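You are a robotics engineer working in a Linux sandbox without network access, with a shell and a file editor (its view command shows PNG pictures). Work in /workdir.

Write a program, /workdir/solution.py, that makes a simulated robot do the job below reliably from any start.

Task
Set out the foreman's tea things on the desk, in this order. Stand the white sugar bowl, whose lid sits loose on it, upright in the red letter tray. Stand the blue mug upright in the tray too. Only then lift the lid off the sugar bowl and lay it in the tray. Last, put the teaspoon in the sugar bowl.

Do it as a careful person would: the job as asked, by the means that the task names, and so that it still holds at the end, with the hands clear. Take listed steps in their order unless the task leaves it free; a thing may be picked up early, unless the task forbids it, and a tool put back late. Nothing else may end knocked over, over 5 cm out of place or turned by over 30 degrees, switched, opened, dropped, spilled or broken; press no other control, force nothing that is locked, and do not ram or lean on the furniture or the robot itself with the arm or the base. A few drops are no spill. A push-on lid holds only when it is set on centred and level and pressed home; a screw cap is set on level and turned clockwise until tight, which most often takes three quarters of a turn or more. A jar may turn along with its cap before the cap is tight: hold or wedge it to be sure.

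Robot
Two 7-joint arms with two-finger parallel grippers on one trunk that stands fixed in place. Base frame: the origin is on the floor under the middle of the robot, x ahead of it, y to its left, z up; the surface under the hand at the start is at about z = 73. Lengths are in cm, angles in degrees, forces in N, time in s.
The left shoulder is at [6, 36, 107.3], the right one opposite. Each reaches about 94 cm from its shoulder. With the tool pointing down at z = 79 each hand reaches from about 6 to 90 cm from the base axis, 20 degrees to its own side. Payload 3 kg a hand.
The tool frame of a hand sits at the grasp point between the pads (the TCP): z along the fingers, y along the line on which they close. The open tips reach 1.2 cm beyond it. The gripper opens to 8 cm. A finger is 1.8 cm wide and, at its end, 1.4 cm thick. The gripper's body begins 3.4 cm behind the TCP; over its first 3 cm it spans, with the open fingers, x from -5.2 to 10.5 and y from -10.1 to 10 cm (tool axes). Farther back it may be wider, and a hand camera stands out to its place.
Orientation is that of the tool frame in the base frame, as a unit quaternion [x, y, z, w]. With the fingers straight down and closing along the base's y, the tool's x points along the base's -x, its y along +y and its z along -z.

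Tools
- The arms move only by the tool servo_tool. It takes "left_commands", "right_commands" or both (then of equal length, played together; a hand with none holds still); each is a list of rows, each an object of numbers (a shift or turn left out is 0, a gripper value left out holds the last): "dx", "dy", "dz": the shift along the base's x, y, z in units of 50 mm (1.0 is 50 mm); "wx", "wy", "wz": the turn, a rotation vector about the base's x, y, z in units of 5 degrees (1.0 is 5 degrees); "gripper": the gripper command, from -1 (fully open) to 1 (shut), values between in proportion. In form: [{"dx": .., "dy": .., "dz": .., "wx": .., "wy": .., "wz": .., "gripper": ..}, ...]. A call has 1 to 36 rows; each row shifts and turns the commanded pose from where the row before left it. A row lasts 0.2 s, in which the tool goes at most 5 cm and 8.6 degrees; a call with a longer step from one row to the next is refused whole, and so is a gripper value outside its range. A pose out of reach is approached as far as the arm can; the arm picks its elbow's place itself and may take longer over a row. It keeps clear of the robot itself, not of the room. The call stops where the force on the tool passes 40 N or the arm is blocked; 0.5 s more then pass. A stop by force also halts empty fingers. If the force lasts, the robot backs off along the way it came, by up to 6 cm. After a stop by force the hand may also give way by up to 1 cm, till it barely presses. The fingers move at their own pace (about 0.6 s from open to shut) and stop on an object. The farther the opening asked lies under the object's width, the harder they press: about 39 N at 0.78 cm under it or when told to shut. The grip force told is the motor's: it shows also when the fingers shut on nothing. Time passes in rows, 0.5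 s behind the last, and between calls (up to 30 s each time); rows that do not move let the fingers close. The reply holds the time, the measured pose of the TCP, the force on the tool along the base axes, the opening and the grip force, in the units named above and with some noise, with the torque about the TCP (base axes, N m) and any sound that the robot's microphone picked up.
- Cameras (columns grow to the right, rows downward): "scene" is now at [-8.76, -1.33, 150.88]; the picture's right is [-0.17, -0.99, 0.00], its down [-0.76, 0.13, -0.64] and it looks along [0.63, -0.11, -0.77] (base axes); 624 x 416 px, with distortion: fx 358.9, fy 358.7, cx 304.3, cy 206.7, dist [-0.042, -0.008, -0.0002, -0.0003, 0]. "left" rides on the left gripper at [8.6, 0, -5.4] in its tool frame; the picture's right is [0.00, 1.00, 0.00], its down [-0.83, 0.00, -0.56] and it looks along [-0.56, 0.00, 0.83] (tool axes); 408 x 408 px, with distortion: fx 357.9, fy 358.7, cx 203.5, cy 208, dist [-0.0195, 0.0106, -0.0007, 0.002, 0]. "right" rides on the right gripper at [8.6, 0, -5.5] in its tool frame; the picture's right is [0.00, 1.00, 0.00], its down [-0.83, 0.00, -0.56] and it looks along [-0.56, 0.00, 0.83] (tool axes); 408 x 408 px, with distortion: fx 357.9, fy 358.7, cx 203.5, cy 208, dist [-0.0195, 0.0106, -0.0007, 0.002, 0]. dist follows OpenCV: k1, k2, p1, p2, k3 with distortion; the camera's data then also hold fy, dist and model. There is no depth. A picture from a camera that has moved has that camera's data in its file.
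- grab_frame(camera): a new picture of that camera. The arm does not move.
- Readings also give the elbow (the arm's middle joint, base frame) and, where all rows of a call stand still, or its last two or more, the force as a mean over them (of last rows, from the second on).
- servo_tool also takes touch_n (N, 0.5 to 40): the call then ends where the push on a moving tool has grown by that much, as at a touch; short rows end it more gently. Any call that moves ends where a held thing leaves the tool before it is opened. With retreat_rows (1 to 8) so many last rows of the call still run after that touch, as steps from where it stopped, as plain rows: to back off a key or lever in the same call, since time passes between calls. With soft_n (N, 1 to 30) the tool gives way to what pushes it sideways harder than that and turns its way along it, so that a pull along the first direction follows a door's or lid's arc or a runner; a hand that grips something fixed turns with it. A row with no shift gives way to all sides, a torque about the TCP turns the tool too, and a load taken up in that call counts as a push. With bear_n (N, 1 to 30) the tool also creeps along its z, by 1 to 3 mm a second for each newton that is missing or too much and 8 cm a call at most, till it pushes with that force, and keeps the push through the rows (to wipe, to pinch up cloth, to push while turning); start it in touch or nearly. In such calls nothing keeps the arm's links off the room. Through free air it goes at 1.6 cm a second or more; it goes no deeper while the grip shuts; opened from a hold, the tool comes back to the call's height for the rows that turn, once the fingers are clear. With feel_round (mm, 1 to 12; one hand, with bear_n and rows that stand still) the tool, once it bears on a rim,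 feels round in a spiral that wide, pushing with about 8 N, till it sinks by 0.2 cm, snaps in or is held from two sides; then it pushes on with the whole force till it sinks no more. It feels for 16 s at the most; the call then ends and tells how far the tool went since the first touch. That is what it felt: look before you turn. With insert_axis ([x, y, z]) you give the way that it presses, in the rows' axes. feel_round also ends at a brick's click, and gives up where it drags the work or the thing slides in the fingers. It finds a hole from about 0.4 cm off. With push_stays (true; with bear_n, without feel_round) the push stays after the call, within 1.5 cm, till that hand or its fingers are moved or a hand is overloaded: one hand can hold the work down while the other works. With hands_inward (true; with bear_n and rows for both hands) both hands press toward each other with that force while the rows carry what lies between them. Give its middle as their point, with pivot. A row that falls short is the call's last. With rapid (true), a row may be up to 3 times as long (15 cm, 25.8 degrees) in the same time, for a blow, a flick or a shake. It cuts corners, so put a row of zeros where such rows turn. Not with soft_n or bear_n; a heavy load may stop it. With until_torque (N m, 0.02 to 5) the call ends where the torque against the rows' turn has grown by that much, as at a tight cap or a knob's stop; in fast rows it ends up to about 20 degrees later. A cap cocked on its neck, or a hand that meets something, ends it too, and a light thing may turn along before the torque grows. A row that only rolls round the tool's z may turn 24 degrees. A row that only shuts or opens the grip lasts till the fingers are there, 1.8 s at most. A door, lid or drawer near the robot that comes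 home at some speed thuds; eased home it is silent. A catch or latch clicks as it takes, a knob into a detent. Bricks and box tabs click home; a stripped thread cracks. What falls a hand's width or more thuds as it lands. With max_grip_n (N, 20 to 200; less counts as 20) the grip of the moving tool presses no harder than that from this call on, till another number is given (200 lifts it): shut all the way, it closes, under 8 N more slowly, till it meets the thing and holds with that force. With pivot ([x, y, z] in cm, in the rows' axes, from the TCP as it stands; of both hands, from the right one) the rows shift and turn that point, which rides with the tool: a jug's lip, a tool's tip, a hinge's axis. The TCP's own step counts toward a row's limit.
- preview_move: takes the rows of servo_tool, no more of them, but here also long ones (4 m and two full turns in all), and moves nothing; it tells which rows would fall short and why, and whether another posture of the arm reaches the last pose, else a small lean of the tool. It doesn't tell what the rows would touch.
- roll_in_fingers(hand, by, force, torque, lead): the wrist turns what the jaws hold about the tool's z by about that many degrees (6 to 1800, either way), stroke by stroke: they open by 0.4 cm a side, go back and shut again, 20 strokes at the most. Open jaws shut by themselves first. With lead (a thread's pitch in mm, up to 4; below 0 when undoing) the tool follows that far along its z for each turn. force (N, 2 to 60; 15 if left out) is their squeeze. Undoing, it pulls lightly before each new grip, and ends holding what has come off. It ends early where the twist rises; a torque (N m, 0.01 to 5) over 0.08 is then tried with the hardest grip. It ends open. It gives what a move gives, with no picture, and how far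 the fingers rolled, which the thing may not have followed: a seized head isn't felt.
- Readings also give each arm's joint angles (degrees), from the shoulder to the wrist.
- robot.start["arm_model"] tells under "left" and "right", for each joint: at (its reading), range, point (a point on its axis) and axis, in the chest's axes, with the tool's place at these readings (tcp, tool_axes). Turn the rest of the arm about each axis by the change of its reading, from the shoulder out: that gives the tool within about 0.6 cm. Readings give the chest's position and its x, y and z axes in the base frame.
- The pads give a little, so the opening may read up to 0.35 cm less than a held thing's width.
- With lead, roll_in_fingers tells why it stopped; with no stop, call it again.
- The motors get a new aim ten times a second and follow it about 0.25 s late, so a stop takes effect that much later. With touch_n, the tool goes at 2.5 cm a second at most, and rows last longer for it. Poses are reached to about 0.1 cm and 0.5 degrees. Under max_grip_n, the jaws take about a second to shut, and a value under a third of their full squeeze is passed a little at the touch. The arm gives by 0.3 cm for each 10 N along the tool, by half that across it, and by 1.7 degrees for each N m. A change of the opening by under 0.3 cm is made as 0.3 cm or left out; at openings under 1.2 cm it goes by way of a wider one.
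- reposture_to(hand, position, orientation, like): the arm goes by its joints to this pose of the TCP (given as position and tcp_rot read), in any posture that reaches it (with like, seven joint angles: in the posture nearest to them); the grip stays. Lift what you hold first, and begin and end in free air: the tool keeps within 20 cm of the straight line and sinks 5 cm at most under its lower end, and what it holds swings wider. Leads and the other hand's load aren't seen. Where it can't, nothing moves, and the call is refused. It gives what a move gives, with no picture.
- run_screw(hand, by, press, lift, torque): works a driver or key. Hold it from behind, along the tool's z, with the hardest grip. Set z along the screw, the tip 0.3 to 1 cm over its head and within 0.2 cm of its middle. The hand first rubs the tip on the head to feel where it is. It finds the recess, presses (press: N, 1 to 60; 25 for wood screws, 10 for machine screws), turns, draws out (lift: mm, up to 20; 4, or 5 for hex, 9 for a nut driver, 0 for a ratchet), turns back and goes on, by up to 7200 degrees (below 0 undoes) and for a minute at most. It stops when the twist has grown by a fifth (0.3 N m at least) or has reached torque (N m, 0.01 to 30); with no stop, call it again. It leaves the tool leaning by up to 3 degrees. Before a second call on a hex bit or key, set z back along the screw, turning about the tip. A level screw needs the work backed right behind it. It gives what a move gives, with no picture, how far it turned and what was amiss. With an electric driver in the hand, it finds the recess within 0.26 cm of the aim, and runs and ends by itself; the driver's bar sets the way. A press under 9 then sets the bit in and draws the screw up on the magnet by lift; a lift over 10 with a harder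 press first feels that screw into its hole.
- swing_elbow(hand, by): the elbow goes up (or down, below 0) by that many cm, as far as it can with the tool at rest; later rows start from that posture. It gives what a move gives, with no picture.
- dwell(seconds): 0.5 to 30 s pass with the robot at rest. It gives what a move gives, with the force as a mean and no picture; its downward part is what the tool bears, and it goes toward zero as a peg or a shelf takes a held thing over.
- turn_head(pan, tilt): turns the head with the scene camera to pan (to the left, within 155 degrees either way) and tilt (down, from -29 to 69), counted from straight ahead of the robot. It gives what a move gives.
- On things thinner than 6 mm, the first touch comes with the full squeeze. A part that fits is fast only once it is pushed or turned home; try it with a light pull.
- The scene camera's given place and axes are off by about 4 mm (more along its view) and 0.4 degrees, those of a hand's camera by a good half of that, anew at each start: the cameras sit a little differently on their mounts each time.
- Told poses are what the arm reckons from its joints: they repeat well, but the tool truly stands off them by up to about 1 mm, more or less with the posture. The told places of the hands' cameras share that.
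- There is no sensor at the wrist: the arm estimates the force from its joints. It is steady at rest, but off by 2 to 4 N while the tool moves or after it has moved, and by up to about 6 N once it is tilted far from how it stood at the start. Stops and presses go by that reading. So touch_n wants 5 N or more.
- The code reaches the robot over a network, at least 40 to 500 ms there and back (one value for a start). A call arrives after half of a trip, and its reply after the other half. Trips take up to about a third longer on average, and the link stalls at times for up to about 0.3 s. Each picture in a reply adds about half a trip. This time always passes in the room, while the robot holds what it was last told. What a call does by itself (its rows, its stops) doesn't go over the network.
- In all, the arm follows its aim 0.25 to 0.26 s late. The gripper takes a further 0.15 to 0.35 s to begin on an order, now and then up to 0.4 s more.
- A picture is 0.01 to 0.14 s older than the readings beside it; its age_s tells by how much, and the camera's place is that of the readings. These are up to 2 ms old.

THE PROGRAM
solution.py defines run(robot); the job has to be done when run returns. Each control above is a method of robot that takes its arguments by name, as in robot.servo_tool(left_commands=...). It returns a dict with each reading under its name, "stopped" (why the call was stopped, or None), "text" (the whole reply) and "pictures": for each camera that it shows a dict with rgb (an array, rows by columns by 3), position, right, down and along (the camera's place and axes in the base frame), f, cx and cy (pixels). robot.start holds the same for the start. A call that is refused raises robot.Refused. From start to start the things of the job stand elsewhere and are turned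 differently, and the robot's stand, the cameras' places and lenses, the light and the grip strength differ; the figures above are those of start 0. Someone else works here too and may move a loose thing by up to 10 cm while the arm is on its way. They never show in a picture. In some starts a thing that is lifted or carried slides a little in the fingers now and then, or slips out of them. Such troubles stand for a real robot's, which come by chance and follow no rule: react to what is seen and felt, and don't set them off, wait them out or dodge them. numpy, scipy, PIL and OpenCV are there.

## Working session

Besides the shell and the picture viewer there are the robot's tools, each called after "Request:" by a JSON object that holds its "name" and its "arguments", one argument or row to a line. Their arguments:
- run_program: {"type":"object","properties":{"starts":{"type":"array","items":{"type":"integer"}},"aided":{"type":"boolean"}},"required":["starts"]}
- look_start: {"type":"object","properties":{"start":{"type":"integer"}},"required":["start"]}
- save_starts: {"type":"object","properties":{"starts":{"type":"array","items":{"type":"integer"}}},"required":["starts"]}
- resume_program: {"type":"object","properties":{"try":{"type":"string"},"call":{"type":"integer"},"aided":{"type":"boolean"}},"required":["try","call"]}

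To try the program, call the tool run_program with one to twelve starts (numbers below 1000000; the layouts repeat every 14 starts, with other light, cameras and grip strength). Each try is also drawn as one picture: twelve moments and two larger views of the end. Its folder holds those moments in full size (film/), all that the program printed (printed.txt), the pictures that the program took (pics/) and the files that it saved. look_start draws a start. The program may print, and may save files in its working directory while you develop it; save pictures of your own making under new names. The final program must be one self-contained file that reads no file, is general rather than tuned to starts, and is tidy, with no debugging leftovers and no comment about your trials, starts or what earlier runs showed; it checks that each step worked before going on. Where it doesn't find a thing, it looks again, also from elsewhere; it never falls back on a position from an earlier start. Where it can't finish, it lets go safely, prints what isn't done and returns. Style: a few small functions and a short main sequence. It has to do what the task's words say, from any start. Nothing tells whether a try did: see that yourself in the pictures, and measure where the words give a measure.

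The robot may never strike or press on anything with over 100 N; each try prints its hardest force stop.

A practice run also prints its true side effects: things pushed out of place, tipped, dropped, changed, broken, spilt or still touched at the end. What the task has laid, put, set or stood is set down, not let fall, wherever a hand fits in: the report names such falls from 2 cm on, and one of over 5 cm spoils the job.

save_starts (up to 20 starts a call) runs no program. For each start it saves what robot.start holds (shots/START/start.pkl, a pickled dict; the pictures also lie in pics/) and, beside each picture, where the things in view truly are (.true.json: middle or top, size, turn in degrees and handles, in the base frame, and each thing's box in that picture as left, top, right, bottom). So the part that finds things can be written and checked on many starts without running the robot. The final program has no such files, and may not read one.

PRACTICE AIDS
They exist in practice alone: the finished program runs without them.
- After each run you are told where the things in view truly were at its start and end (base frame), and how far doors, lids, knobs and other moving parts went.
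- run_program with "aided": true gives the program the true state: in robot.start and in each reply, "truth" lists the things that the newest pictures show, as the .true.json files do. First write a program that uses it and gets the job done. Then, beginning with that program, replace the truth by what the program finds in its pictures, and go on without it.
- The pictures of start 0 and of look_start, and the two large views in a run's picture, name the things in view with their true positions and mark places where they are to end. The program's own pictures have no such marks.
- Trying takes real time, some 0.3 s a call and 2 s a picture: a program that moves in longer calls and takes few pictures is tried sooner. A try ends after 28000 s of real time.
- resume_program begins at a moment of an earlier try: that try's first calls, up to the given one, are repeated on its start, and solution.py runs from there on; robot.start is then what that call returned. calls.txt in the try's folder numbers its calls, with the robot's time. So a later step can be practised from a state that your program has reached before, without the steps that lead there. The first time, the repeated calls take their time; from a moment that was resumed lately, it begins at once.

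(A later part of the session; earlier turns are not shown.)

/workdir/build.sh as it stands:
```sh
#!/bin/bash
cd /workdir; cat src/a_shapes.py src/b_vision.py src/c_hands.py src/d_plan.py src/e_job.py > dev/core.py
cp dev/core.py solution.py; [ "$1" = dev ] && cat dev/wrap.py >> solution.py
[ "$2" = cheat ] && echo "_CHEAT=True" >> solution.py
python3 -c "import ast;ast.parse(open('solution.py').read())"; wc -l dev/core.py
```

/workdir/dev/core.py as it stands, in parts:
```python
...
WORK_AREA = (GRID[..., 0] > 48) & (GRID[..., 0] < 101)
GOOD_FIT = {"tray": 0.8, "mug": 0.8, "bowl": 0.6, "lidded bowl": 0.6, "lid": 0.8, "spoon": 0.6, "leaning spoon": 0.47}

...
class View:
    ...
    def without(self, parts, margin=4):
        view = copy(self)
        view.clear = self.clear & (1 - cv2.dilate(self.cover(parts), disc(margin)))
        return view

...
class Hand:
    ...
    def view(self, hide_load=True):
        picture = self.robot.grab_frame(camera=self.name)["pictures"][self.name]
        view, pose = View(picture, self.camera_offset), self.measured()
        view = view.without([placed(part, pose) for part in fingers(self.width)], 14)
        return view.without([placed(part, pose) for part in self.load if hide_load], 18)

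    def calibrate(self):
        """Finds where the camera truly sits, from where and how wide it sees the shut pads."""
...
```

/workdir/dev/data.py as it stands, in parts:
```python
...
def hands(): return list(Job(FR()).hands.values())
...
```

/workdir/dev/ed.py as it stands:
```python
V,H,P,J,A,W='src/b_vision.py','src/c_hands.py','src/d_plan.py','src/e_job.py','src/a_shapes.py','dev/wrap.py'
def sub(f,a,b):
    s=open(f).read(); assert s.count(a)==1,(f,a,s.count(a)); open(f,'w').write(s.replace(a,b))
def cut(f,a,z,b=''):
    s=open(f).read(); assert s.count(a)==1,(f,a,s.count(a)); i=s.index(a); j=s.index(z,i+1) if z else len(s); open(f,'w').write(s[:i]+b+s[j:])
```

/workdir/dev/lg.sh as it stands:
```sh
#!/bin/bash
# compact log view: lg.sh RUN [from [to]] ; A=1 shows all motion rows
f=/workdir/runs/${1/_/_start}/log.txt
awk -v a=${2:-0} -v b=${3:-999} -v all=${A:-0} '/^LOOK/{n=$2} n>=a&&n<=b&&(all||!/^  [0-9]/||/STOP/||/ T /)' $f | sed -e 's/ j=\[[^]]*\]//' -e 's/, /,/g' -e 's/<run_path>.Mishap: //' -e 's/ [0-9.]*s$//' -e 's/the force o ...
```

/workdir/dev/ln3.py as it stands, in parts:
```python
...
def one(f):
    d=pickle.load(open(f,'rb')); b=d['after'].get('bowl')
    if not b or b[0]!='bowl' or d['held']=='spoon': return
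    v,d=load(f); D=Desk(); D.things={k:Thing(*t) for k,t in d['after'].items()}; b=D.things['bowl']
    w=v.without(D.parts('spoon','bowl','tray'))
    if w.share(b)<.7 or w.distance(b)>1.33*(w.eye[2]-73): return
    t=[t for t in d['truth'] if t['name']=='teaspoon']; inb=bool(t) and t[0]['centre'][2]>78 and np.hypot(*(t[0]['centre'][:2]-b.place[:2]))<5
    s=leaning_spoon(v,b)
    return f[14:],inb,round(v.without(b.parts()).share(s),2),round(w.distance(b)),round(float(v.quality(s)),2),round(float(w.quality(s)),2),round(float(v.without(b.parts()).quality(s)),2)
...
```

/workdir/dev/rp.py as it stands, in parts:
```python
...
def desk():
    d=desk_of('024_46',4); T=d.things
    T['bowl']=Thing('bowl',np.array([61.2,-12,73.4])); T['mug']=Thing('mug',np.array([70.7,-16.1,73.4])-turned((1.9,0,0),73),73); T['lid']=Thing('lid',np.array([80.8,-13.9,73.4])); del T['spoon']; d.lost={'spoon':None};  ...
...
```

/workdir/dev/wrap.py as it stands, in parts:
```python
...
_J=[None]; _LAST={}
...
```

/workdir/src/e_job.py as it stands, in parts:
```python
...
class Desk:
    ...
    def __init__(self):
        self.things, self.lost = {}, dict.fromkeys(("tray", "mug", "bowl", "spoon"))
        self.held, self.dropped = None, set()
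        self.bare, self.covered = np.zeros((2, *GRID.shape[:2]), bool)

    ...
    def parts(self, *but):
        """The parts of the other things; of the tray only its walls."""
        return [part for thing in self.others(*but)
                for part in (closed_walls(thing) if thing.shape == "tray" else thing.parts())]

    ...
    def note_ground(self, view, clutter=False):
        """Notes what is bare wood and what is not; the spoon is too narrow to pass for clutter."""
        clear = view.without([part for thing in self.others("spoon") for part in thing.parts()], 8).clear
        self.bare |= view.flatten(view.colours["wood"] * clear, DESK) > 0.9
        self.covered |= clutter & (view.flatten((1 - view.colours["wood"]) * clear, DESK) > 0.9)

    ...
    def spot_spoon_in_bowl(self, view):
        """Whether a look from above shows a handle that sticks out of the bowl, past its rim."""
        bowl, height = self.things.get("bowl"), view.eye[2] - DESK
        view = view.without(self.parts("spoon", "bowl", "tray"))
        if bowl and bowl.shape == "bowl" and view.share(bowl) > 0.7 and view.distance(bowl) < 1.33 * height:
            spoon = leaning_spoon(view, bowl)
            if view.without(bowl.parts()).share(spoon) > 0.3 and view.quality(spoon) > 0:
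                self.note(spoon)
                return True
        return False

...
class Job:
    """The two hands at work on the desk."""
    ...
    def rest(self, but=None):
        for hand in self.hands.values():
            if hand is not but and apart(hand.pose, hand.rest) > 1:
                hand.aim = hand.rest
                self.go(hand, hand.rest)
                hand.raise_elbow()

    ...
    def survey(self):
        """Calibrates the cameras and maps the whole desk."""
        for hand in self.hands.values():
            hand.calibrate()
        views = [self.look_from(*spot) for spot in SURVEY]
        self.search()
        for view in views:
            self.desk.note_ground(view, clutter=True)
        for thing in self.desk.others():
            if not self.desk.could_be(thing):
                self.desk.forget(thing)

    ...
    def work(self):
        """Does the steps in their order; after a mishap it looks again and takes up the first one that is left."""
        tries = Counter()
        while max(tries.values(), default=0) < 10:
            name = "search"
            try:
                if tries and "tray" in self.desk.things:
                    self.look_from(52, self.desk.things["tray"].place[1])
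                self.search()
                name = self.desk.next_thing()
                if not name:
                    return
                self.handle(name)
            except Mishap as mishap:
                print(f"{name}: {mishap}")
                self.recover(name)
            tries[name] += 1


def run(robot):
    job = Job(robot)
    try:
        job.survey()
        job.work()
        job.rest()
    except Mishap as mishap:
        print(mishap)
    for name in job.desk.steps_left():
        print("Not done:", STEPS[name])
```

```bash
cd /workdir; cp -r src dev/src_v12; PYTHONPATH=dev python3 - <<'E'
from ed import *
sub(J,'''        view = view.without(self.parts("spoon", "bowl", "tray"))
        if bowl and''','''        if bowl and''')
sub(V,'"leaning spoon": 0.47','"leaning spoon": 0.42')
sub(J,'''        """Calibrates the cameras and maps the whole desk."""
        for hand in self.hands.values():
            hand.calibrate()
        views''','''        """Maps the whole desk."""
        views''')
sub(J,'''                if tries and "tray" in self.desk.things:
                    self.look_from''','''                if not self.desk.covered.any():
                    self.survey()
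                elif "tray" in self.desk.things:
                    self.look_from''')
sub(J,'''    try:
        job.survey()
        job.work()
        job.rest()
    except Mishap as mishap:
        print(mishap)
''','''    for hand in job.hands.values():
        hand.calibrate()
    job.work()
    try:
        job.rest()
    except Mishap as mishap:
        print(mishap)
''')
E
cat dev/wrap.py; sed -n '/def work/,$p' src/e_job.py
```

```text
# ======== DEV WRAPPER
import pickle as _pk, time as _tm, traceback as _tb
_CHEAT=False; _LOG=[]; _T={}; _N=[0]; _R=[None]
def _log(*a):
    with open('log.txt','a') as f: print(*a,file=f)
_TN={'tray':'letter tray','mug':'mug','bowl':'sugar bowl','lid':'sugar bowl lid','spoon':'teaspoon'}
def _true(shape):
    t=_T.get(_TN[shape])
    if not t: return None
    p=np.r_[t['centre'][:2],t['foot_top_z'][0]]
    if shape=='mug': p=p-turned((1.9,0,0),t['yaw'])
    return Thing(shape,p,t['yaw'])
_J=[None]; _LAST={}
def _held(): return _J[0].desk.held
def _upd(r):
    _R[0]=r; now={t['name']:t for t in r.get('truth',[]) or []}; _T.update(now)
    for n in _TN:
        t=now.get(_TN[n])
        if t:
            o=_LAST.get(n); _LAST[n]=t
            if o and n!=_held() and not(n=='lid' and _held()=='bowl') and (np.linalg.norm(np.subtract(o['centre'],t['centre']))>.6 or abs(o['tilt']-t['tilt'])>8):
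                _log('MOVED',n,o['centre'],o['yaw'],'->',t['centre'],t['yaw'],'tilt',t['tilt'])
            elif n==_held(): _log('HELD',n,t['centre'],t['yaw'],'tilt',t['tilt'],'foot',t['foot_top_z'][0])
_send=Hand.send
def _send2(self,rows,**o):
    s=_send(self,rows,**o); r=self.reading; _upd(r)
    _log(f"  {r['clock']:.1f} {self.name[0]} n={len(rows)} {'T' if o else ''} {np.round(self.measured(),2).tolist()} F={r[self.name+'_force']} w={self.width} j={np.round(r[self.name+'_joint angles']).astype(int).tolist()}", ('STOP '+s.split(': ',1)[-1][:45]) if s else '', r.get('sound','') or r.get('sounds',''))
    if 'microphone' in r['text'] or 'sound' in r['text'] or 'heard' in r['text']: _log('   TEXT',r['text'][-200:].replace('\n',' / '))
    return s
Hand.send=_send2
_view=Hand.view
def _view2(self,**kw):
    rb=self.robot
    class P:
        def grab_frame(_,**k):
            r=rb.grab_frame(**k); _upd(r); return r
    self.robot=P(); v=_view(self,**kw); self.robot=rb; v.hand=self; v.reading=_R[0]; return v
Hand.view=_view2
_update=Desk.update
def _dump(self): return {k:(t.shape,t.place,t.yaw,t.pitch,t.seen_from) for k,t in self.things.items()}
def _update2(self,view,target=(0,0,0)):
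    _N[0]+=1; t0=_tm.process_time(); before=_dump(self); lost0=dict(self.lost)
    seen=_update(self,view,target); line=f'LOOK {_N[0]} {_tm.process_time()-t0:.1f}s'
    for n in seen:
        t=self.things.get(n); tt=_true(n)
        if not t: continue
        line+=f' | {t.shape} q{view.without(self.parts(n,"tray","bowl") if t.pitch else self.screens(view,n)).quality(t):.2f}'
        if tt and not t.pitch: line+=f' e={np.round(t.place-tt.place,2).tolist()[:2]}'+(f' {(t.yaw-tt.yaw+180)%360-180:.0f}' if n not in('bowl','lid') else '')
        else: line+=f' at {np.round(t.place,1).tolist()} {t.yaw:.0f} {t.pitch}'
    _log(line,*(['LOST',list(self.lost)] if self.lost else []))
    r=view.reading; h=view.hand
    _pk.dump(dict(pic=r['pictures'][h.name],sideways=h.camera_offset.copy(),clear=np.packbits(view.clear),truth=r.get('truth'),before=before,lost=lost0,target=target,
        lid_on='lid' not in self.things and _held()!='lid',held=_held(),pose=h.measured(),after=_dump(self)),open(f'v{_N[0]:02d}.pkl','wb'))
    return seen
Desk.update=_update2
_plan=plan
def plan(name,desk,hands,held=None):
    t0=_tm.process_time(); m=_plan(name,desk,hands,held)
    _log(f'PLAN {name} {m.hand.name} c={m.cost:.1f} h={m.hold} g={np.round(m.grasp[:5],1).tolist()} r={np.round(m.release[:5],1).tolist()} goal={np.round(m.goal.place,1).tolist()},{m.goal.yaw:.0f} {_tm.process_time()-t0:.1f}s')
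    return m
_cal=Hand.calibrate
def _cal2(self):
    _cal(self); _log('CAL',self.name,np.round(self.camera_offset,3))
Hand.calibrate=_cal2
_rel=Job.release
def _rel2(self):
    _log('RELEASE',self.busy.thing.name); _rel(self)
Job.release=_rel2
_rec=Job.recover
def _rec2(self,name):
    _log('MISHAP',_tb.format_exc().splitlines()[-1]); _rec(self,name)
Job.recover=_rec2
_sur=Job.survey
def _sur2(self):
    _J[0]=self; _sur(self); d=self.desk
    _pk.dump(dict(bare=np.packbits(d.bare),covered=np.packbits(d.covered),things=_dump(d)),open('desk.pkl','wb'))
Job.survey=_sur2
_hla=Job.has_lid_alone
def _hla2(self):
    r=_hla(self)
    if self.busy.thing.shape=='lidded bowl' and self.busy.hand.width<7.8: _log('LIDALONE',r,self.busy.hand.width)
    return r
Job.has_lid_alone=_hla2
_fi=Hand.feel_in
def _fi2(self):
    _fi(self); _log('FEEL',self.reading['text'][:420].replace('\n',' / '))
Hand.feel_in=_fi2
_re=Hand.raise_elbow
def _re2(self):
    a=self.reading; _re(self); r=self.reading
    if r is not a: _log('ELBOW',self.name,np.round(a[self.name+'_joint angles']).tolist(),'->',np.round(r[self.name+'_joint angles']).tolist(),np.round(self.measured(),1).tolist(),round(r['clock']-a['clock'],1),r['stopped'])
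Hand.raise_elbow=_re2
    def work(self):
        """Does the steps in their order; after a mishap it looks again and takes up the first one that is left."""
        tries = Counter()
        while max(tries.values(), default=0) < 10:
            name = "search"
            try:
                if not self.desk.covered.any():
                    self.survey()
                elif "tray" in self.desk.things:
                    self.look_from(52, self.desk.things["tray"].place[1])
                self.search()
                name = self.desk.next_thing()
                if not name:
                    return
                self.handle(name)
            except Mishap as mishap:
                print(f"{name}: {mishap}")
                self.recover(name)
            tries[name] += 1


def run(robot):
    job = Job(robot)
    for hand in job.hands.values():
        hand.calibrate()
    job.work()
    try:
        job.rest()
    except Mishap as mishap:
        print(mishap)
    for name in job.desk.steps_left():
        print("Not done:", STEPS[name])
```

```bash
cd /workdir; PYTHONPATH=dev python3 - <<'E'
from ed import *
sub(J,'''                if not self.desk.covered.any():
                    self.survey()''','''                if not self.desk.is_mapped:
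                    self.survey()''')
sub(J,'''        self.held, self.dropped = None, set()''','''        self.held, self.dropped, self.is_mapped = None, set(), False''')
sub(J,'''            self.desk.note_ground(view, clutter=True)
''','''            self.desk.note_ground(view, clutter=True)
        self.desk.is_mapped = True
''')
sub(W,'''_sur=Job.survey
''','''_ini=Job.__init__
def _ini2(self,robot):
    _J[0]=self; _ini(self,robot)
Job.__init__=_ini2
_sur=Job.survey
''')
sub(W,'''view.without(self.parts(n,"tray","bowl") if t.pitch else''','''view.without([] if t.pitch else''')
E
./build.sh dev; cd dev; sed -i "s/    w=v.without(D.parts('spoon','bowl','tray'))/    w=v/" ln3.py; python3 ln3.py
```

```text
1138 dev/core.py
low share []
135 74
('025_start51/v24.pkl', np.True_, np.float64(0.5), 51, 0.0, 0.0, 0.19)
('025_start48/v55.pkl', np.True_, np.float64(0.7), 54, 0.03, 0.03, 0.12)
('025_start48/v66.pkl', np.True_, np.float64(0.7), 54, 0.05, 0.05, 0.04)
('025_start48/v33.pkl', np.True_, np.float64(0.7), 54, 0.06, 0.06, 0.07)
('025_start48/v114.pkl', np.True_, np.float64(0.7), 54, 0.08, 0.08, 0.12)
('025_start48/v44.pkl', np.True_, np.float64(0.7), 54, 0.08, 0.08, 0.09)
('025_start48/v77.pkl', np.True_, np.float64(0.7), 54, 0.1, 0.1, 0.11)
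('025_start48/v125.pkl', np.True_, np.float64(0.7), 54, 0.11, 0.11, 0.1)
('025_start48/v99.pkl', np.True_, np.float64(0.7), 54, 0.11, 0.11, 0.11)
('025_start48/v52.pkl', np.True_, np.float64(0.7), 51, 0.13, 0.13, 0.39)

('022_start36/v23.pkl', False, np.float64(0.5), 59, -0.21, -0.21, 0.11)
('018_start15/v30.pkl', False, np.float64(0.52), 59, -0.22, -0.22, 0.13)
('018_start17/v19.pkl', False, np.float64(0.55), 58, -0.22, -0.22, 0.07)
('020_start29/v19.pkl', False, np.float64(0.5), 60, -0.23, -0.23, 0.1)
('019_start23/v21.pkl', False, np.float64(0.5), 39, -0.24, -0.24, -0.02)
('019_start22/v23.pkl', False, np.float64(0.5), 59, -0.25, -0.25, 0.02)
('022_start38/v22.pkl', False, np.float64(0.6), 57, -0.25, -0.25, 0.12)
('022_start39/v23.pkl', False, np.float64(0.68), 39, -0.25, -0.25, 0.01)
('018_start14/v23.pkl', False, np.float64(0.42), 39, -0.26, -0.26, -0.06)
('020_start24/v19.pkl', False, np.float64(0.65), 56, -0.26, -0.26, 0.09)
```

Request:
{"name": "run_program", "arguments": {
  "starts": [48,53],
  "aided": true
}}

```text
start 48: the program ran to its end; ended at 272 s after 113 calls; force stops 0; side effects: none; picture: runs/026_start48/film.png
truly, at the start (base frame, cm): sugar bowl middle [73.0, 8.0, 76.2], turned 180.0 degrees; card tray top [69.2, -20.1, 73.4], turned 85.0 degrees; mug middle [67.3, 37.7, 77.7], turned -2.0 degrees; sugar bowl lid middle [73.0, 8.0, 80.6], turned 180.0 degrees; teaspoon middle [81.6, 32.2, 73.7], turned -5.0 degrees; letter tray middle [69.2, -20.1, 76.2], turned 85.0 degrees
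truly, at the end (base frame, cm): sugar bowl middle [59.8, -19.5, 76.6], turned -133.0 degrees; card tray top [69.2, -20.1, 73.4], turned 85.0 degrees; mug middle [71.3, -13.9, 78.1], turned 21.0 degrees; sugar bowl lid middle [74.7, -26.8, 75.2], turned -114.0 degrees; teaspoon middle [62.4, -18.8, 79.2], turned -142.0 degrees
truly, parts that move: monitor power button slides from 0 (shut) to 2 (open) mm: -0 at the start, -0 to -0 on the way, -0 at the end; top foremans desk drawer slides from 0 (shut) to 525 (open) mm: 0 at the start, 0 to 0 on the way, 0 at the end; desk phone zero key slides from 0 (shut) to 2 (open) mm: -0 at the start, -0 to -0 on the way, -0 at the end; middle foremans desk drawer slides from 0 (shut) to 525 (open) mm: 0 at the start, 0 to 0 on the way, 0 at the end; desk phone nine key slides from 0 (shut) to 2 (open) mm: -0 at the start, -0 to -0 on the way, -0 at the end

start 53: the program ran to its end; ended at 342 s after 163 calls; force stops 0; side effects: none; picture: runs/026_start53/film.png
truly, at the start (base frame, cm): sugar bowl middle [73.0, 3.0, 76.2], turned 180.0 degrees; card tray top [71.4, -37.6, 73.4], turned 21.0 degrees; mug middle [79.0, 15.0, 77.7], turned 159.0 degrees; sugar bowl lid middle [73.0, 3.0, 80.6], turned 180.0 degrees; teaspoon middle [58.5, 28.2, 73.7], turned -97.0 degrees; letter tray middle [71.4, -37.6, 76.2], turned 21.0 degrees; monitor middle [108.0, 10.0, 94.3], turned -90.0 degrees
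truly, at the end (base frame, cm): sugar bowl middle [73.1, -26.7, 76.6], turned -159.0 degrees; card tray top [71.4, -37.6, 73.4], turned 21.0 degrees; mug middle [79.9, -43.0, 78.1], turned 79.0 degrees; sugar bowl lid middle [65.0, -38.0, 75.2], turned -180.0 degrees; teaspoon middle [74.3, -24.4, 79.1], turned -120.0 degrees
truly, parts that move: monitor power button slides from 0 (shut) to 2 (open) mm: -0 at the start, -0 to -0 on the way, -0 at the end; top foremans desk drawer slides from 0 (shut) to 525 (open) mm: 0 at the start, 0 to 0 on the way, 0 at the end; middle foremans desk drawer slides from 0 (shut) to 525 (open) mm: 0 at the start, 0 to 0 on the way, 0 at the end; desk phone zero key slides from 0 (shut) to 2 (open) mm: -0 at the start, -0 to -0 on the way, -0 at the end; desk phone nine key slides from 0 (shut) to 2 (open) mm: -0 at the start, -0 to -0 on the way, -0 at the end
spoon: the spoon is not to be seen
```

```bash
cd /workdir; dev/lg.sh 026_53 | cut -c1-220 | tail -50
```

```text
MOVED spoon [61.3,33.0,73.7] -98.0 -> [62.1,34.4,73.7] -98.0 tilt 1
LOOK 26 1.7s LOST ['spoon']
MISHAP the spoon is not to be seen
MOVED spoon [62.1,34.4,73.7] -98.0 -> [62.7,35.1,73.7] -100.0 tilt 0
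ELBOW left [-0.0,-36.0,-16.0,150.0,-10.0,65.0,-9.0] -> [-0.0,-36.0,-16.0,150.0,-10.0,65.0,-9.0] [39.9,47.1,107.9,0.0,0.1,-0.2] 1.0 None
LOOK 27 2.5s LOST ['spoon']
LOOK 28 1.8s | spoon q0.33 e=[-0.22,-0.1] 1
PLAN spoon left c=10.0 h=8 g=[62.3,34.0,74.2,-99.2,0.0] r=[63.8,-0.9,74.2,-60.0,0.0] goal=[63.2,0.0,73.0],300
LOOK 29 1.6s | spoon q0.40 e=[-0.02,0.07] 0
PLAN spoon left c=8.0 h=8 g=[62.5,34.2,74.2,-100.0,0.0] r=[63.8,-0.9,74.2,-60.0,0.0] goal=[63.2,0.0,73.0],300
LOOK 30 1.4s | spoon q0.38 e=[-0.02,0.1] 0
PLAN spoon left c=7.6 h=8 g=[62.5,34.2,74.2,-100.0,0.0] r=[63.8,-0.9,74.2,-60.0,0.0] goal=[63.2,0.0,73.0],300
  255.5 l n=7 T [62.48,34.31,74.53,-99.9,0.26,-0.22] F=[-1.2,0.6,0.7] w=7.97  
  257.6 l n=6 T [62.54,34.31,74.22,-99.9,0.25,-0.06] F=[-1.7,0.7,1.7] w=7.97 STOP touch
HELD spoon [62.7,35.1,75.2] -101.0 tilt 3 foot 74.4
PLAN spoon left c=9.8 h=8 g=[62.5,34.2,74.2,-100.0,0.0] r=[63.8,-0.9,74.2,-60.0,0.0] goal=[63.2,0.0,73.0],300
HELD spoon [63.4,-0.2,76.2] -61.0 tilt 3 foot 75.3
HELD spoon [63.3,-0.2,76.2] -61.0 tilt 3 foot 75.3
LOOK 31
PLAN spoon left c=7.3 h=8 g=[62.5,34.2,74.2,-100.0,0.0] r=[63.8,-0.9,74.2,-60.0,0.0] goal=[63.2,0.0,73.0],300
HELD spoon [63.3,-0.2,75.3] -61.0 tilt 3 foot 74.5
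  269.9 l n=2 T [63.73,-0.91,75.82,-60.1,-0.2,-0.11] F=[-1.1,1.4,1.5] w=0.46  
HELD spoon [63.4,-0.3,73.7] -61.0 tilt 2 foot 72.9
  272.9 l n=12 T [63.84,-0.97,74.19,-60.1,-0.2,-0.11] F=[0.1,0.6,-0.5] w=0.46 STOP touch
RELEASE spoon
HELD spoon [63.3,-0.2,73.7] -61.0 tilt 0 foot 73.0
LOOK 32 2.1s | spoon q0.34 e=[-0.18,-0.06] 1
ELBOW left [16.0,-41.0,-31.0,150.0,-21.0,68.0,0.0] -> [2.0,-37.0,-18.0,150.0,-12.0,65.0,-8.0] [39.9,47.1,107.9,0.1,0.2,0.1] 1.3 None
LOOK 33
PLAN spoon right c=3.9 h=6 g=[61.8,2.0,74.5,119.7,-30.0] r=[74.8,-23.4,82.5,60.0,26.0] goal=[74.7,-23.6,79.5],240
LOOK 34 1.8s | spoon q0.35 e=[-0.27,0.31] 0
PLAN spoon right c=1.9 h=6 g=[61.8,2.4,74.5,119.2,-30.0] r=[74.8,-23.4,82.5,60.0,26.0] goal=[74.7,-23.6,79.5],240
LOOK 35 1.6s | spoon q0.25 e=[-0.13,-0.03] 0
PLAN spoon right c=1.8 h=6 g=[61.9,2.0,74.5,119.2,-30.0] r=[74.8,-23.4,82.5,60.0,26.0] goal=[74.7,-23.6,79.5],240
  307.1 r n=7 T [61.78,2.16,74.92,118.91,-30.42,0.23] F=[0.4,-0.6,-1.9] w=7.97  
  309.0 r n=6 T [61.76,2.18,74.53,118.91,-30.42,0.23] F=[0.9,-0.5,-1.5] w=7.97 STOP touch
HELD spoon [63.1,-0.3,75.2] -61.0 tilt 2 foot 74.4
PLAN spoon right c=1.9 h=6 g=[61.9,2.0,74.5,119.2,-30.0] r=[74.8,-23.4,82.5,60.0,26.0] goal=[74.7,-23.6,79.5],240
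HELD spoon [74.4,-24.3,87.9] -119.0 tilt 57 foot 81.6
HELD spoon [74.4,-24.3,87.9] -119.0 tilt 57 foot 81.6
LOOK 36
PLAN spoon right c=-0.6 h=6 g=[61.9,2.0,74.5,119.2,-30.0] r=[74.8,-23.4,82.5,60.0,26.0] goal=[74.7,-23.6,79.5],240
HELD spoon [74.4,-24.3,81.2] -120.0 tilt 57 foot 75.0
  324.3 r n=14 T [74.84,-23.47,84.01,59.91,26.2,-0.16] F=[0.2,-0.7,0.6] w=0.67  
HELD spoon [74.2,-24.5,79.2] -120.0 tilt 47 foot 73.6
  327.4 r n=12 T [74.82,-23.43,81.63,59.92,26.04,-0.2] F=[1.9,-1.3,0.0] w=0.64  
RELEASE spoon
HELD spoon [74.3,-24.4,79.1] -120.0 tilt 45 foot 73.6
LOOK 37 1.3s | leaning spoon q0.39 at [74.4,-23.8,78.8] 244 50 | bowl q0.62 e=[-0.27,0.04] | lid q0.56 e=[-0.2,0.1]
LOOK 38 1.0s | leaning spoon q0.39 at [74.5,-23.8,78.8] 243 50
```

```bash
cd /workdir; ./build.sh; awk 'length>120' solution.py; grep -n "open(\|pickle\|truth\|DEV" solution.py; python3 -m pyflakes solution.py 2>&1 | head; cp solution.py dev/final_027.py
```

```text
1138 dev/core.py
python3.13: No module named pyflakes
```

Request:
{"name": "run_program", "arguments": {
  "starts": [54,55,56,57,58,59,60,61,62,63,64,65],
  "aided": false
}}

```text
start 54: the program ran to its end; ended at 256 s after 117 calls; force stops 0; side effects: none; picture: runs/027_start54/film.png
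truly, at the start (base frame, cm): sugar bowl middle [73.0, 8.0, 76.2], turned 180.0 degrees; card tray top [70.1, -26.9, 73.4], turned -149.0 degrees; mug middle [67.7, 40.7, 77.7], turned -16.0 degrees; sugar bowl lid middle [73.0, 8.0, 80.6], turned -180.0 degrees; teaspoon middle [61.4, 23.8, 73.7], turned 109.0 degrees; letter tray middle [70.1, -26.9, 76.2], turned -149.0 degrees
truly, at the end (base frame, cm): sugar bowl middle [70.3, -16.0, 76.6], turned -161.0 degrees; card tray top [70.1, -26.9, 73.4], turned -149.0 degrees; mug middle [62.0, -22.1, 78.1], turned -28.0 degrees; sugar bowl lid middle [70.8, -33.5, 75.2], turned -161.0 degrees; teaspoon middle [72.1, -18.1, 79.2], turned 135.0 degrees
truly, parts that move: monitor power button slides from 0 (shut) to 2 (open) mm: -0 at the start, -0 to -0 on the way, -0 at the end; top foremans desk drawer slides from 0 (shut) to 525 (open) mm: 0 at the start, 0 to 0 on the way, 0 at the end; desk phone zero key slides from 0 (shut) to 2 (open) mm: -0 at the start, -0 to -0 on the way, -0 at the end; middle foremans desk drawer slides from 0 (shut) to 525 (open) mm: 0 at the start, 0 to 0 on the way, 0 at the end; desk phone nine key slides from 0 (shut) to 2 (open) mm: -0 at the start, -0 to -0 on the way, -0 at the end

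start 55: the program ran to its end; ended at 675 s after 288 calls; force stops 0; side effects: none; picture: runs/027_start55/film.png
truly, at the start (base frame, cm): sugar bowl middle [73.0, 13.0, 76.2], turned 180.0 degrees; card tray top [67.1, -26.7, 73.4], turned -7.0 degrees; mug middle [85.8, 52.0, 77.7], turned 179.0 degrees; sugar bowl lid middle [73.0, 13.0, 80.6], turned 180.0 degrees; teaspoon middle [70.3, 45.1, 73.7], turned -132.0 degrees; letter tray middle [67.1, -26.7, 76.2], turned -7.0 degrees
truly, at the end (base frame, cm): sugar bowl middle [73.7, -17.6, 76.6], turned -168.0 degrees; mug middle [60.3, -24.5, 78.1], turned 128.0 degrees; sugar bowl lid middle [72.4, -33.7, 75.2], turned 151.0 degrees; teaspoon middle [74.3, -20.1, 79.1], turned 105.0 degrees
truly, parts that move: monitor power button slides from 0 (shut) to 2 (open) mm: -0 at the start, -0 to -0 on the way, -0 at the end; top foremans desk drawer slides from 0 (shut) to 525 (open) mm: 0 at the start, 0 to 0 on the way, 0 at the end; desk phone zero key slides from 0 (shut) to 2 (open) mm: -0 at the start, -0 to -0 on the way, -0 at the end; middle foremans desk drawer slides from 0 (shut) to 525 (open) mm: 0 at the start, 0 to 0 on the way, 0 at the end; desk phone nine key slides from 0 (shut) to 2 (open) mm: -0 at the start, -0 to -0 on the way, -0 at the end
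bowl: it slid in the fingers
lid: the bowl is not to be seen
lid: stopped in row 6 (left hand): the held thing left the tool; the commanded pose is now the measured one
bowl: it dropped from under its lid

start 56: the program ran to its end; ended at 411 s after 197 calls; force stops 0; side effects: none; picture: runs/027_start56/film.png
truly, at the start (base frame, cm): sugar bowl middle [73.0, 3.0, 76.2], turned 180.0 degrees; card tray top [68.6, -41.1, 73.4], turned 170.0 degrees; mug middle [66.2, 22.2, 77.7], turned 176.0 degrees; sugar bowl lid middle [73.0, 3.0, 80.6], turned -180.0 degrees; teaspoon middle [65.2, 34.4, 73.7], turned -170.0 degrees
truly, at the end (base frame, cm): sugar bowl middle [65.3, -31.3, 76.6], turned -92.0 degrees; card tray top [68.6, -41.1, 73.4], turned 170.0 degrees; mug middle [72.1, -50.2, 78.1], turned 138.0 degrees; sugar bowl lid middle [61.3, -50.2, 75.2], turned -94.0 degrees; teaspoon middle [63.2, -32.8, 79.1], turned 50.0 degrees; letter tray middle [68.6, -41.1, 76.2], turned 170.0 degrees
truly, parts that move: monitor power button slides from 0 (shut) to 2 (open) mm: -0 at the start, -0 to -0 on the way, -0 at the end; top foremans desk drawer slides from 0 (shut) to 525 (open) mm: 0 at the start, 0 to 0 on the way, 0 at the end; middle foremans desk drawer slides from 0 (shut) to 525 (open) mm: 0 at the start, 0 to 0 on the way, 0 at the end; desk phone zero key slides from 0 (shut) to 2 (open) mm: -0 at the start, -0 to -0 on the way, -0 at the end; desk phone nine key slides from 0 (shut) to 2 (open) mm: -0 at the start, -0 to -0 on the way, -0 at the end
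bowl: stopped in row 5 (right hand): the held thing left the tool; the commanded pose is now the measured one
spoon: stopped in row 6 (left hand): the held thing left the tool; the commanded pose is now the measured one
spoon: stopped in row 16 (left hand): the held thing left the tool; the commanded pose is now the measured one

start 57: the program ran to its end; ended at 471 s after 185 calls; force stops 0; side effects: none; picture: runs/027_start57/film.png
truly, at the start (base frame, cm): sugar bowl middle [73.0, 13.0, 76.2], turned 180.0 degrees; card tray top [73.1, -27.0, 73.4], turned 10.0 degrees; mug middle [76.1, 48.8, 77.7], turned -43.0 degrees; sugar bowl lid middle [73.0, 13.0, 80.6], turned 180.0 degrees; teaspoon middle [78.3, 30.0, 73.7], turned 140.0 degrees; letter tray middle [73.1, -27.0, 76.2], turned 10.0 degrees
truly, at the end (base frame, cm): sugar bowl middle [76.9, -16.8, 76.6], turned -155.0 degrees; card tray top [73.1, -27.0, 73.4], turned 10.0 degrees; mug middle [66.0, -21.7, 78.1], turned -94.0 degrees; sugar bowl lid middle [75.0, -36.9, 75.2], turned -174.0 degrees; teaspoon middle [78.0, -19.2, 79.1], turned 130.0 degrees
truly, parts that move: monitor power button slides from 0 (shut) to 2 (open) mm: -0 at the start, -0 to -0 on the way, -0 at the end; top foremans desk drawer slides from 0 (shut) to 525 (open) mm: 0 at the start, 0 to 0 on the way, 0 at the end; middle foremans desk drawer slides from 0 (shut) to 525 (open) mm: 0 at the start, 0 to 0 on the way, 0 at the end; desk phone zero key slides from 0 (shut) to 2 (open) mm: -0 at the start, -0 to -0 on the way, -0 at the end; desk phone nine key slides from 0 (shut) to 2 (open) mm: -0 at the start, -0 to -0 on the way, -0 at the end
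spoon: stopped in row 9 (left hand): the held thing left the tool; the commanded pose is now the measured one
spoon: the spoon is not to be seen
spoon: stopped in row 6 (right hand): the held thing left the tool; the commanded pose is now the measured one

start 58: the program ran to its end; ended at 267 s after 131 calls; force stops 0; side effects: none; picture: runs/027_start58/film.png
truly, at the start (base frame, cm): sugar bowl middle [73.0, 13.0, 76.2], turned 180.0 degrees; card tray top [71.5, -30.0, 73.4], turned 13.0 degrees; mug middle [88.1, 41.1, 77.7], turned -106.0 degrees; sugar bowl lid middle [73.0, 13.0, 80.6], turned 180.0 degrees; teaspoon middle [60.4, 47.1, 73.7], turned -102.0 degrees; letter tray middle [71.5, -30.0, 76.2], turned 13.0 degrees
truly, at the end (base frame, cm): sugar bowl middle [74.9, -19.4, 76.6], turned -157.0 degrees; card tray top [71.5, -30.0, 73.4], turned 13.0 degrees; mug middle [63.4, -23.5, 78.1], turned -108.0 degrees; sugar bowl lid middle [76.0, -35.2, 75.2], turned -178.0 degrees; teaspoon middle [76.2, -16.9, 79.2], turned -119.0 degrees
truly, parts that move: monitor power button slides from 0 (shut) to 2 (open) mm: -0 at the start, -0 to -0 on the way, -0 at the end; top foremans desk drawer slides from 0 (shut) to 525 (open) mm: 0 at the start, 0 to 0 on the way, 0 at the end; middle foremans desk drawer slides from 0 (shut) to 525 (open) mm: 0 at the start, 0 to 0 on the way, 0 at the end; desk phone zero key slides from 0 (shut) to 2 (open) mm: -0 at the start, -0 to -0 on the way, -0 at the end; desk phone nine key slides from 0 (shut) to 2 (open) mm: -0 at the start, -0 to -0 on the way, -0 at the end

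start 59: the program ran to its end; ended at 221 s after 107 calls; force stops 0; side effects: none; picture: runs/027_start59/film.png
truly, at the start (base frame, cm): sugar bowl middle [73.0, 3.0, 76.2], turned 180.0 degrees; card tray top [71.2, -28.7, 73.4], turned 10.0 degrees; mug middle [61.0, 37.8, 77.7], turned 51.0 degrees; sugar bowl lid middle [73.0, 3.0, 80.6], turned 180.0 degrees; teaspoon middle [62.1, 19.0, 73.7], turned 108.0 degrees; letter tray middle [71.2, -28.7, 76.2], turned 10.0 degrees
truly, at the end (base frame, cm): sugar bowl middle [74.9, -18.2, 76.6], turned -161.0 degrees; card tray top [71.2, -28.7, 73.4], turned 10.0 degrees; mug middle [63.7, -22.0, 78.1], turned -98.0 degrees; sugar bowl lid middle [75.5, -34.1, 75.2], turned 178.0 degrees; teaspoon middle [75.2, -20.6, 79.3], turned 118.0 degrees
truly, parts that move: monitor power button slides from 0 (shut) to 2 (open) mm: -0 at the start, -0 to -0 on the way, -0 at the end; top foremans desk drawer slides from 0 (shut) to 525 (open) mm: 0 at the start, 0 to 0 on the way, 0 at the end; desk phone zero key slides from 0 (shut) to 2 (open) mm: -0 at the start, -0 to -0 on the way, -0 at the end; middle foremans desk drawer slides from 0 (shut) to 525 (open) mm: 0 at the start, 0 to 0 on the way, 0 at the end; desk phone nine key slides from 0 (shut) to 2 (open) mm: -0 at the start, -0 to -0 on the way, -0 at the end

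start 60: the program ran to its end; ended at 289 s after 134 calls; force stops 0; side effects: none; picture: runs/027_start60/film.png
truly, at the start (base frame, cm): sugar bowl middle [73.0, 13.0, 76.2], turned 180.0 degrees; card tray top [70.9, -12.6, 73.4], turned 84.0 degrees; mug middle [91.3, 24.2, 77.7], turned 107.0 degrees; sugar bowl lid middle [73.0, 13.0, 80.6], turned 180.0 degrees; teaspoon middle [60.2, 8.0, 73.7], turned -164.0 degrees; letter tray middle [70.9, -12.6, 76.2], turned 84.0 degrees
truly, at the end (base frame, cm): sugar bowl middle [61.2, -11.9, 76.6], turned 99.0 degrees; card tray top [70.9, -12.6, 73.4], turned 84.0 degrees; mug middle [73.0, -6.3, 78.1], turned 22.0 degrees; sugar bowl lid middle [76.0, -19.3, 75.2], turned 105.0 degrees; teaspoon middle [60.8, -14.5, 79.1], turned 99.0 degrees
truly, parts that move: monitor power button slides from 0 (shut) to 2 (open) mm: -0 at the start, -0 to -0 on the way, -0 at the end; top foremans desk drawer slides from 0 (shut) to 525 (open) mm: 0 at the start, 0 to 0 on the way, 0 at the end; desk phone zero key slides from 0 (shut) to 2 (open) mm: -0 at the start, -0 to -0 on the way, -0 at the end; middle foremans desk drawer slides from 0 (shut) to 525 (open) mm: 0 at the start, 0 to 0 on the way, 0 at the end

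start 61: the program ran to its end; ended at 666 s after 342 calls; force stops 0; side effects: mug blue tipped; mug blue was dropped, not set down; mug was let fall 6 cm into its place; picture: runs/027_start61/film.png
truly, at the start (base frame, cm): sugar bowl middle [73.0, 3.0, 76.2], turned 180.0 degrees; card tray top [73.7, -16.9, 73.4], turned 87.0 degrees; mug middle [59.6, 11.6, 77.7], turned 85.0 degrees; sugar bowl lid middle [73.0, 3.0, 80.6], turned 180.0 degrees; teaspoon middle [84.6, 9.0, 73.7], turned -91.0 degrees; letter tray middle [73.7, -16.9, 76.2], turned 87.0 degrees
truly, at the end (base frame, cm): sugar bowl middle [64.0, -11.0, 76.6], turned -123.0 degrees; card tray top [73.7, -16.9, 73.4], turned 87.0 degrees; mug middle [58.9, 10.4, 76.1], turned 62.0 degrees; sugar bowl lid middle [64.0, -11.0, 81.0], turned -123.0 degrees; teaspoon middle [84.6, 9.0, 73.7], turned -91.0 degrees
truly, parts that move: monitor power button slides from 0 (shut) to 2 (open) mm: -0 at the start, -0 to -0 on the way, -0 at the end; top foremans desk drawer slides from 0 (shut) to 525 (open) mm: 0 at the start, 0 to 0 on the way, 0 at the end
mug: stopped in row 7 (right hand): the held thing left the tool; the commanded pose is now the measured one
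mug: the mug is not to be seen
mug: the mug is not to be seen
mug: the mug is not to be seen
mug: the mug is not to be seen
mug: the mug is not to be seen
mug: the mug is not to be seen
mug: the mug is not to be seen
mug: the mug is not to be seen
mug: the mug is not to be seen
Not done: the mug is not in the tray
Not done: the lid is not in the tray
Not done: the teaspoon is not in the sugar bowl

start 62: the program ran to its end; ended at 292 s after 139 calls; force stops 0; side effects: none; picture: runs/027_start62/film.png
truly, at the start (base frame, cm): sugar bowl middle [73.0, 8.0, 76.2], turned 180.0 degrees; card tray top [69.2, -20.1, 73.4], turned 85.0 degrees; mug middle [67.3, 37.7, 77.7], turned -2.0 degrees; sugar bowl lid middle [73.0, 8.0, 80.6], turned 180.0 degrees; teaspoon middle [81.6, 32.2, 73.7], turned -5.0 degrees; letter tray middle [69.2, -20.1, 76.2], turned 85.0 degrees
truly, at the end (base frame, cm): sugar bowl middle [79.7, -15.8, 76.6], turned 179.0 degrees; card tray top [69.2, -20.1, 73.4], turned 85.0 degrees; mug middle [60.8, -15.5, 78.1], turned -70.0 degrees; sugar bowl lid middle [71.3, -26.8, 75.2], turned -131.0 degrees; teaspoon middle [81.7, -14.1, 79.1], turned -124.0 degrees
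truly, parts that move: monitor power button slides from 0 (shut) to 2 (open) mm: -0 at the start, -0 to -0 on the way, -0 at the end; top foremans desk drawer slides from 0 (shut) to 525 (open) mm: 0 at the start, 0 to 0 on the way, 0 at the end; desk phone zero key slides from 0 (shut) to 2 (open) mm: -0 at the start, -0 to -0 on the way, -0 at the end; middle foremans desk drawer slides from 0 (shut) to 525 (open) mm: 0 at the start, 0 to 0 on the way, 0 at the end

start 63: the program ran to its end; ended at 243 s after 114 calls; force stops 0; side effects: none; picture: runs/027_start63/film.png
truly, at the start (base frame, cm): sugar bowl middle [73.0, 8.0, 76.2], turned 180.0 degrees; card tray top [66.8, -19.8, 73.4], turned -178.0 degrees; mug middle [66.6, 24.6, 77.7], turned 132.0 degrees; sugar bowl lid middle [73.0, 8.0, 80.6], turned 180.0 degrees; teaspoon middle [70.8, 39.9, 73.7], turned 149.0 degrees; letter tray middle [66.8, -19.8, 76.2], turned -178.0 degrees
truly, at the end (base frame, cm): sugar bowl middle [66.2, -10.5, 76.6], turned 129.0 degrees; card tray top [66.8, -19.8, 73.4], turned -178.0 degrees; mug middle [59.9, -18.4, 78.1], turned 125.0 degrees; sugar bowl lid middle [72.9, -25.6, 75.2], turned 75.0 degrees; teaspoon middle [68.6, -11.5, 79.1], turned 173.0 degrees
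truly, parts that move: monitor power button slides from 0 (shut) to 2 (open) mm: -0 at the start, -0 to -0 on the way, -0 at the end; top foremans desk drawer slides from 0 (shut) to 525 (open) mm: 0 at the start, 0 to 0 on the way, 0 at the end; middle foremans desk drawer slides from 0 (shut) to 525 (open) mm: 0 at the start, 0 to 0 on the way, 0 at the end; desk phone zero key slides from 0 (shut) to 2 (open) mm: -0 at the start, -0 to -0 on the way, -0 at the end

start 64: the program ran to its end; ended at 312 s after 158 calls; force stops 0; side effects: none; picture: runs/027_start64/film.png
truly, at the start (base frame, cm): sugar bowl middle [73.0, 13.0, 76.2], turned 180.0 degrees; card tray top [70.2, -23.0, 73.4], turned 180.0 degrees; mug middle [66.4, 52.6, 77.7], turned 56.0 degrees; sugar bowl lid middle [73.0, 13.0, 80.6], turned 180.0 degrees; teaspoon middle [72.5, 24.5, 73.7], turned 7.0 degrees; letter tray middle [70.2, -23.0, 76.2], turned 180.0 degrees
truly, at the end (base frame, cm): sugar bowl middle [70.3, -14.0, 76.6], turned 146.0 degrees; card tray top [70.2, -23.0, 73.4], turned 180.0 degrees; mug middle [66.6, -33.2, 78.1], turned -21.0 degrees; sugar bowl lid middle [76.1, -29.2, 75.2], turned -78.0 degrees; teaspoon middle [70.9, -11.6, 79.0], turned -106.0 degrees
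truly, parts that move: monitor power button slides from 0 (shut) to 2 (open) mm: -0 at the start, -0 to -0 on the way, -0 at the end; top foremans desk drawer slides from 0 (shut) to 525 (open) mm: 0 at the start, 0 to 0 on the way, 0 at the end; desk phone zero key slides from 0 (shut) to 2 (open) mm: -0 at the start, -0 to -0 on the way, -0 at the end; desk phone nine key slides from 0 (shut) to 2 (open) mm: -0 at the start, -0 to -0 on the way, -0 at the end; middle foremans desk drawer slides from 0 (shut) to 525 (open) mm: 0 at the start, 0 to 0 on the way, 0 at the end
spoon: stopped in row 8 (left hand): the held thing left the tool; the commanded pose is now the measured one

start 65: the program ran to its end; ended at 229 s after 114 calls; force stops 0; side effects: none; picture: runs/027_start65/film.png
truly, at the start (base frame, cm): sugar bowl middle [73.0, 8.0, 76.2], turned 180.0 degrees; card tray top [69.0, -13.8, 73.4], turned 86.0 degrees; mug middle [73.4, 20.1, 77.7], turned 86.0 degrees; sugar bowl lid middle [73.0, 8.0, 80.6], turned 180.0 degrees; teaspoon middle [79.0, 34.8, 73.7], turned 3.0 degrees; letter tray middle [69.0, -13.8, 76.2], turned 86.0 degrees
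truly, at the end (base frame, cm): sugar bowl middle [59.6, -13.0, 76.6], turned 22.0 degrees; card tray top [69.0, -13.8, 73.4], turned 86.0 degrees; mug middle [70.8, -7.4, 78.1], turned 26.0 degrees; sugar bowl lid middle [74.7, -20.0, 75.2], turned 30.0 degrees; teaspoon middle [61.4, -11.0, 79.2], turned -154.0 degrees
truly, parts that move: monitor power button slides from 0 (shut) to 2 (open) mm: -0 at the start, -0 to -0 on the way, -0 at the end; top foremans desk drawer slides from 0 (shut) to 525 (open) mm: 0 at the start, 0 to 0 on the way, 0 at the end; middle foremans desk drawer slides from 0 (shut) to 525 (open) mm: 0 at the start, 0 to 0 on the way, 0 at the end
```

```bash
cd /workdir; cmp solution.py dev/final_027.py && echo same; ls runs/027_start61 runs/027_start61/film; sed -n 1,75p runs/027_start61/calls.txt | cut -c1-260
```

```text
same
runs/027_start61:
calls.txt
film
film.png
pics
printed.txt
solution.py

runs/027_start61/film:
00_0s.png
01_32s.png
02_63s.png
03_92s.png
04_119s.png
05_155s.png
06_214s.png
07_273s.png
08_343s.png
09_427s.png
10_558s.png
11_666s.png
1 0.1 s grab_frame
2 2.0 s servo_tool
3 2.1 s grab_frame
4 4.4 s servo_tool
5 4.5 s grab_frame
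6 6.9 s servo_tool
7 7.0 s grab_frame
8 9.1 s servo_tool
9 12.1 s servo_tool
10 14.3 s servo_tool
11 14.4 s grab_frame
12 23.9 s servo_tool
13 24.0 s grab_frame
14 32.0 s servo_tool
15 33.1 s swing_elbow
16 36.0 s servo_tool
17 36.1 s grab_frame
18 39.7 s servo_tool
19 39.8 s grab_frame
20 44.7 s servo_tool
21 44.8 s grab_frame
22 50.0 s servo_tool
23 50.1 s grab_frame
24 54.5 s servo_tool
25 57.7 s servo_tool
26 59.4 s servo_tool
27 62.0 s servo_tool
28 63.4 s servo_tool
29 65.2 s servo_tool
30 66.4 s servo_tool
31 69.4 s servo_tool
32 69.5 s grab_frame
33 73.4 s servo_tool
34 76.6 s servo_tool
35 78.0 s servo_tool
36 79.6 s servo_tool
37 81.0 s servo_tool
38 85.0 s servo_tool
39 85.2 s grab_frame
40 87.1 s servo_tool
41 87.2 s grab_frame
42 92.3 s servo_tool
43 94.3 s servo_tool
44 94.4 s grab_frame
45 97.5 s servo_tool
46 97.7 s grab_frame
47 99.7 s servo_tool
48 102.5 s servo_tool
49 104.3 s servo_tool
50 106.1 s servo_tool
51 107.3 s servo_tool
52 110.7 s servo_tool
53 112.2 s servo_tool
54 114.2 s servo_tool
55 115.6 s servo_tool
56 118.6 s servo_tool
57 118.7 s grab_frame
58 122.1 s servo_tool
59 122.2 s grab_frame
60 127.9 s servo_tool
61 129.6 s servo_tool
62 129.7 s grab_frame
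63 133.6 s servo_tool
64 134.5 s swing_elbow
65 134.6 s grab_frame
66 138.4 s servo_tool
67 141.3 s servo_tool
68 142.2 s swing_elbow
69 142.3 s grab_frame
70 146.2 s servo_tool
71 146.3 s grab_frame
72 150.4 s servo_tool
73 150.5 s grab_frame
74 155.1 s servo_tool
75 156.0 s swing_elbow
```

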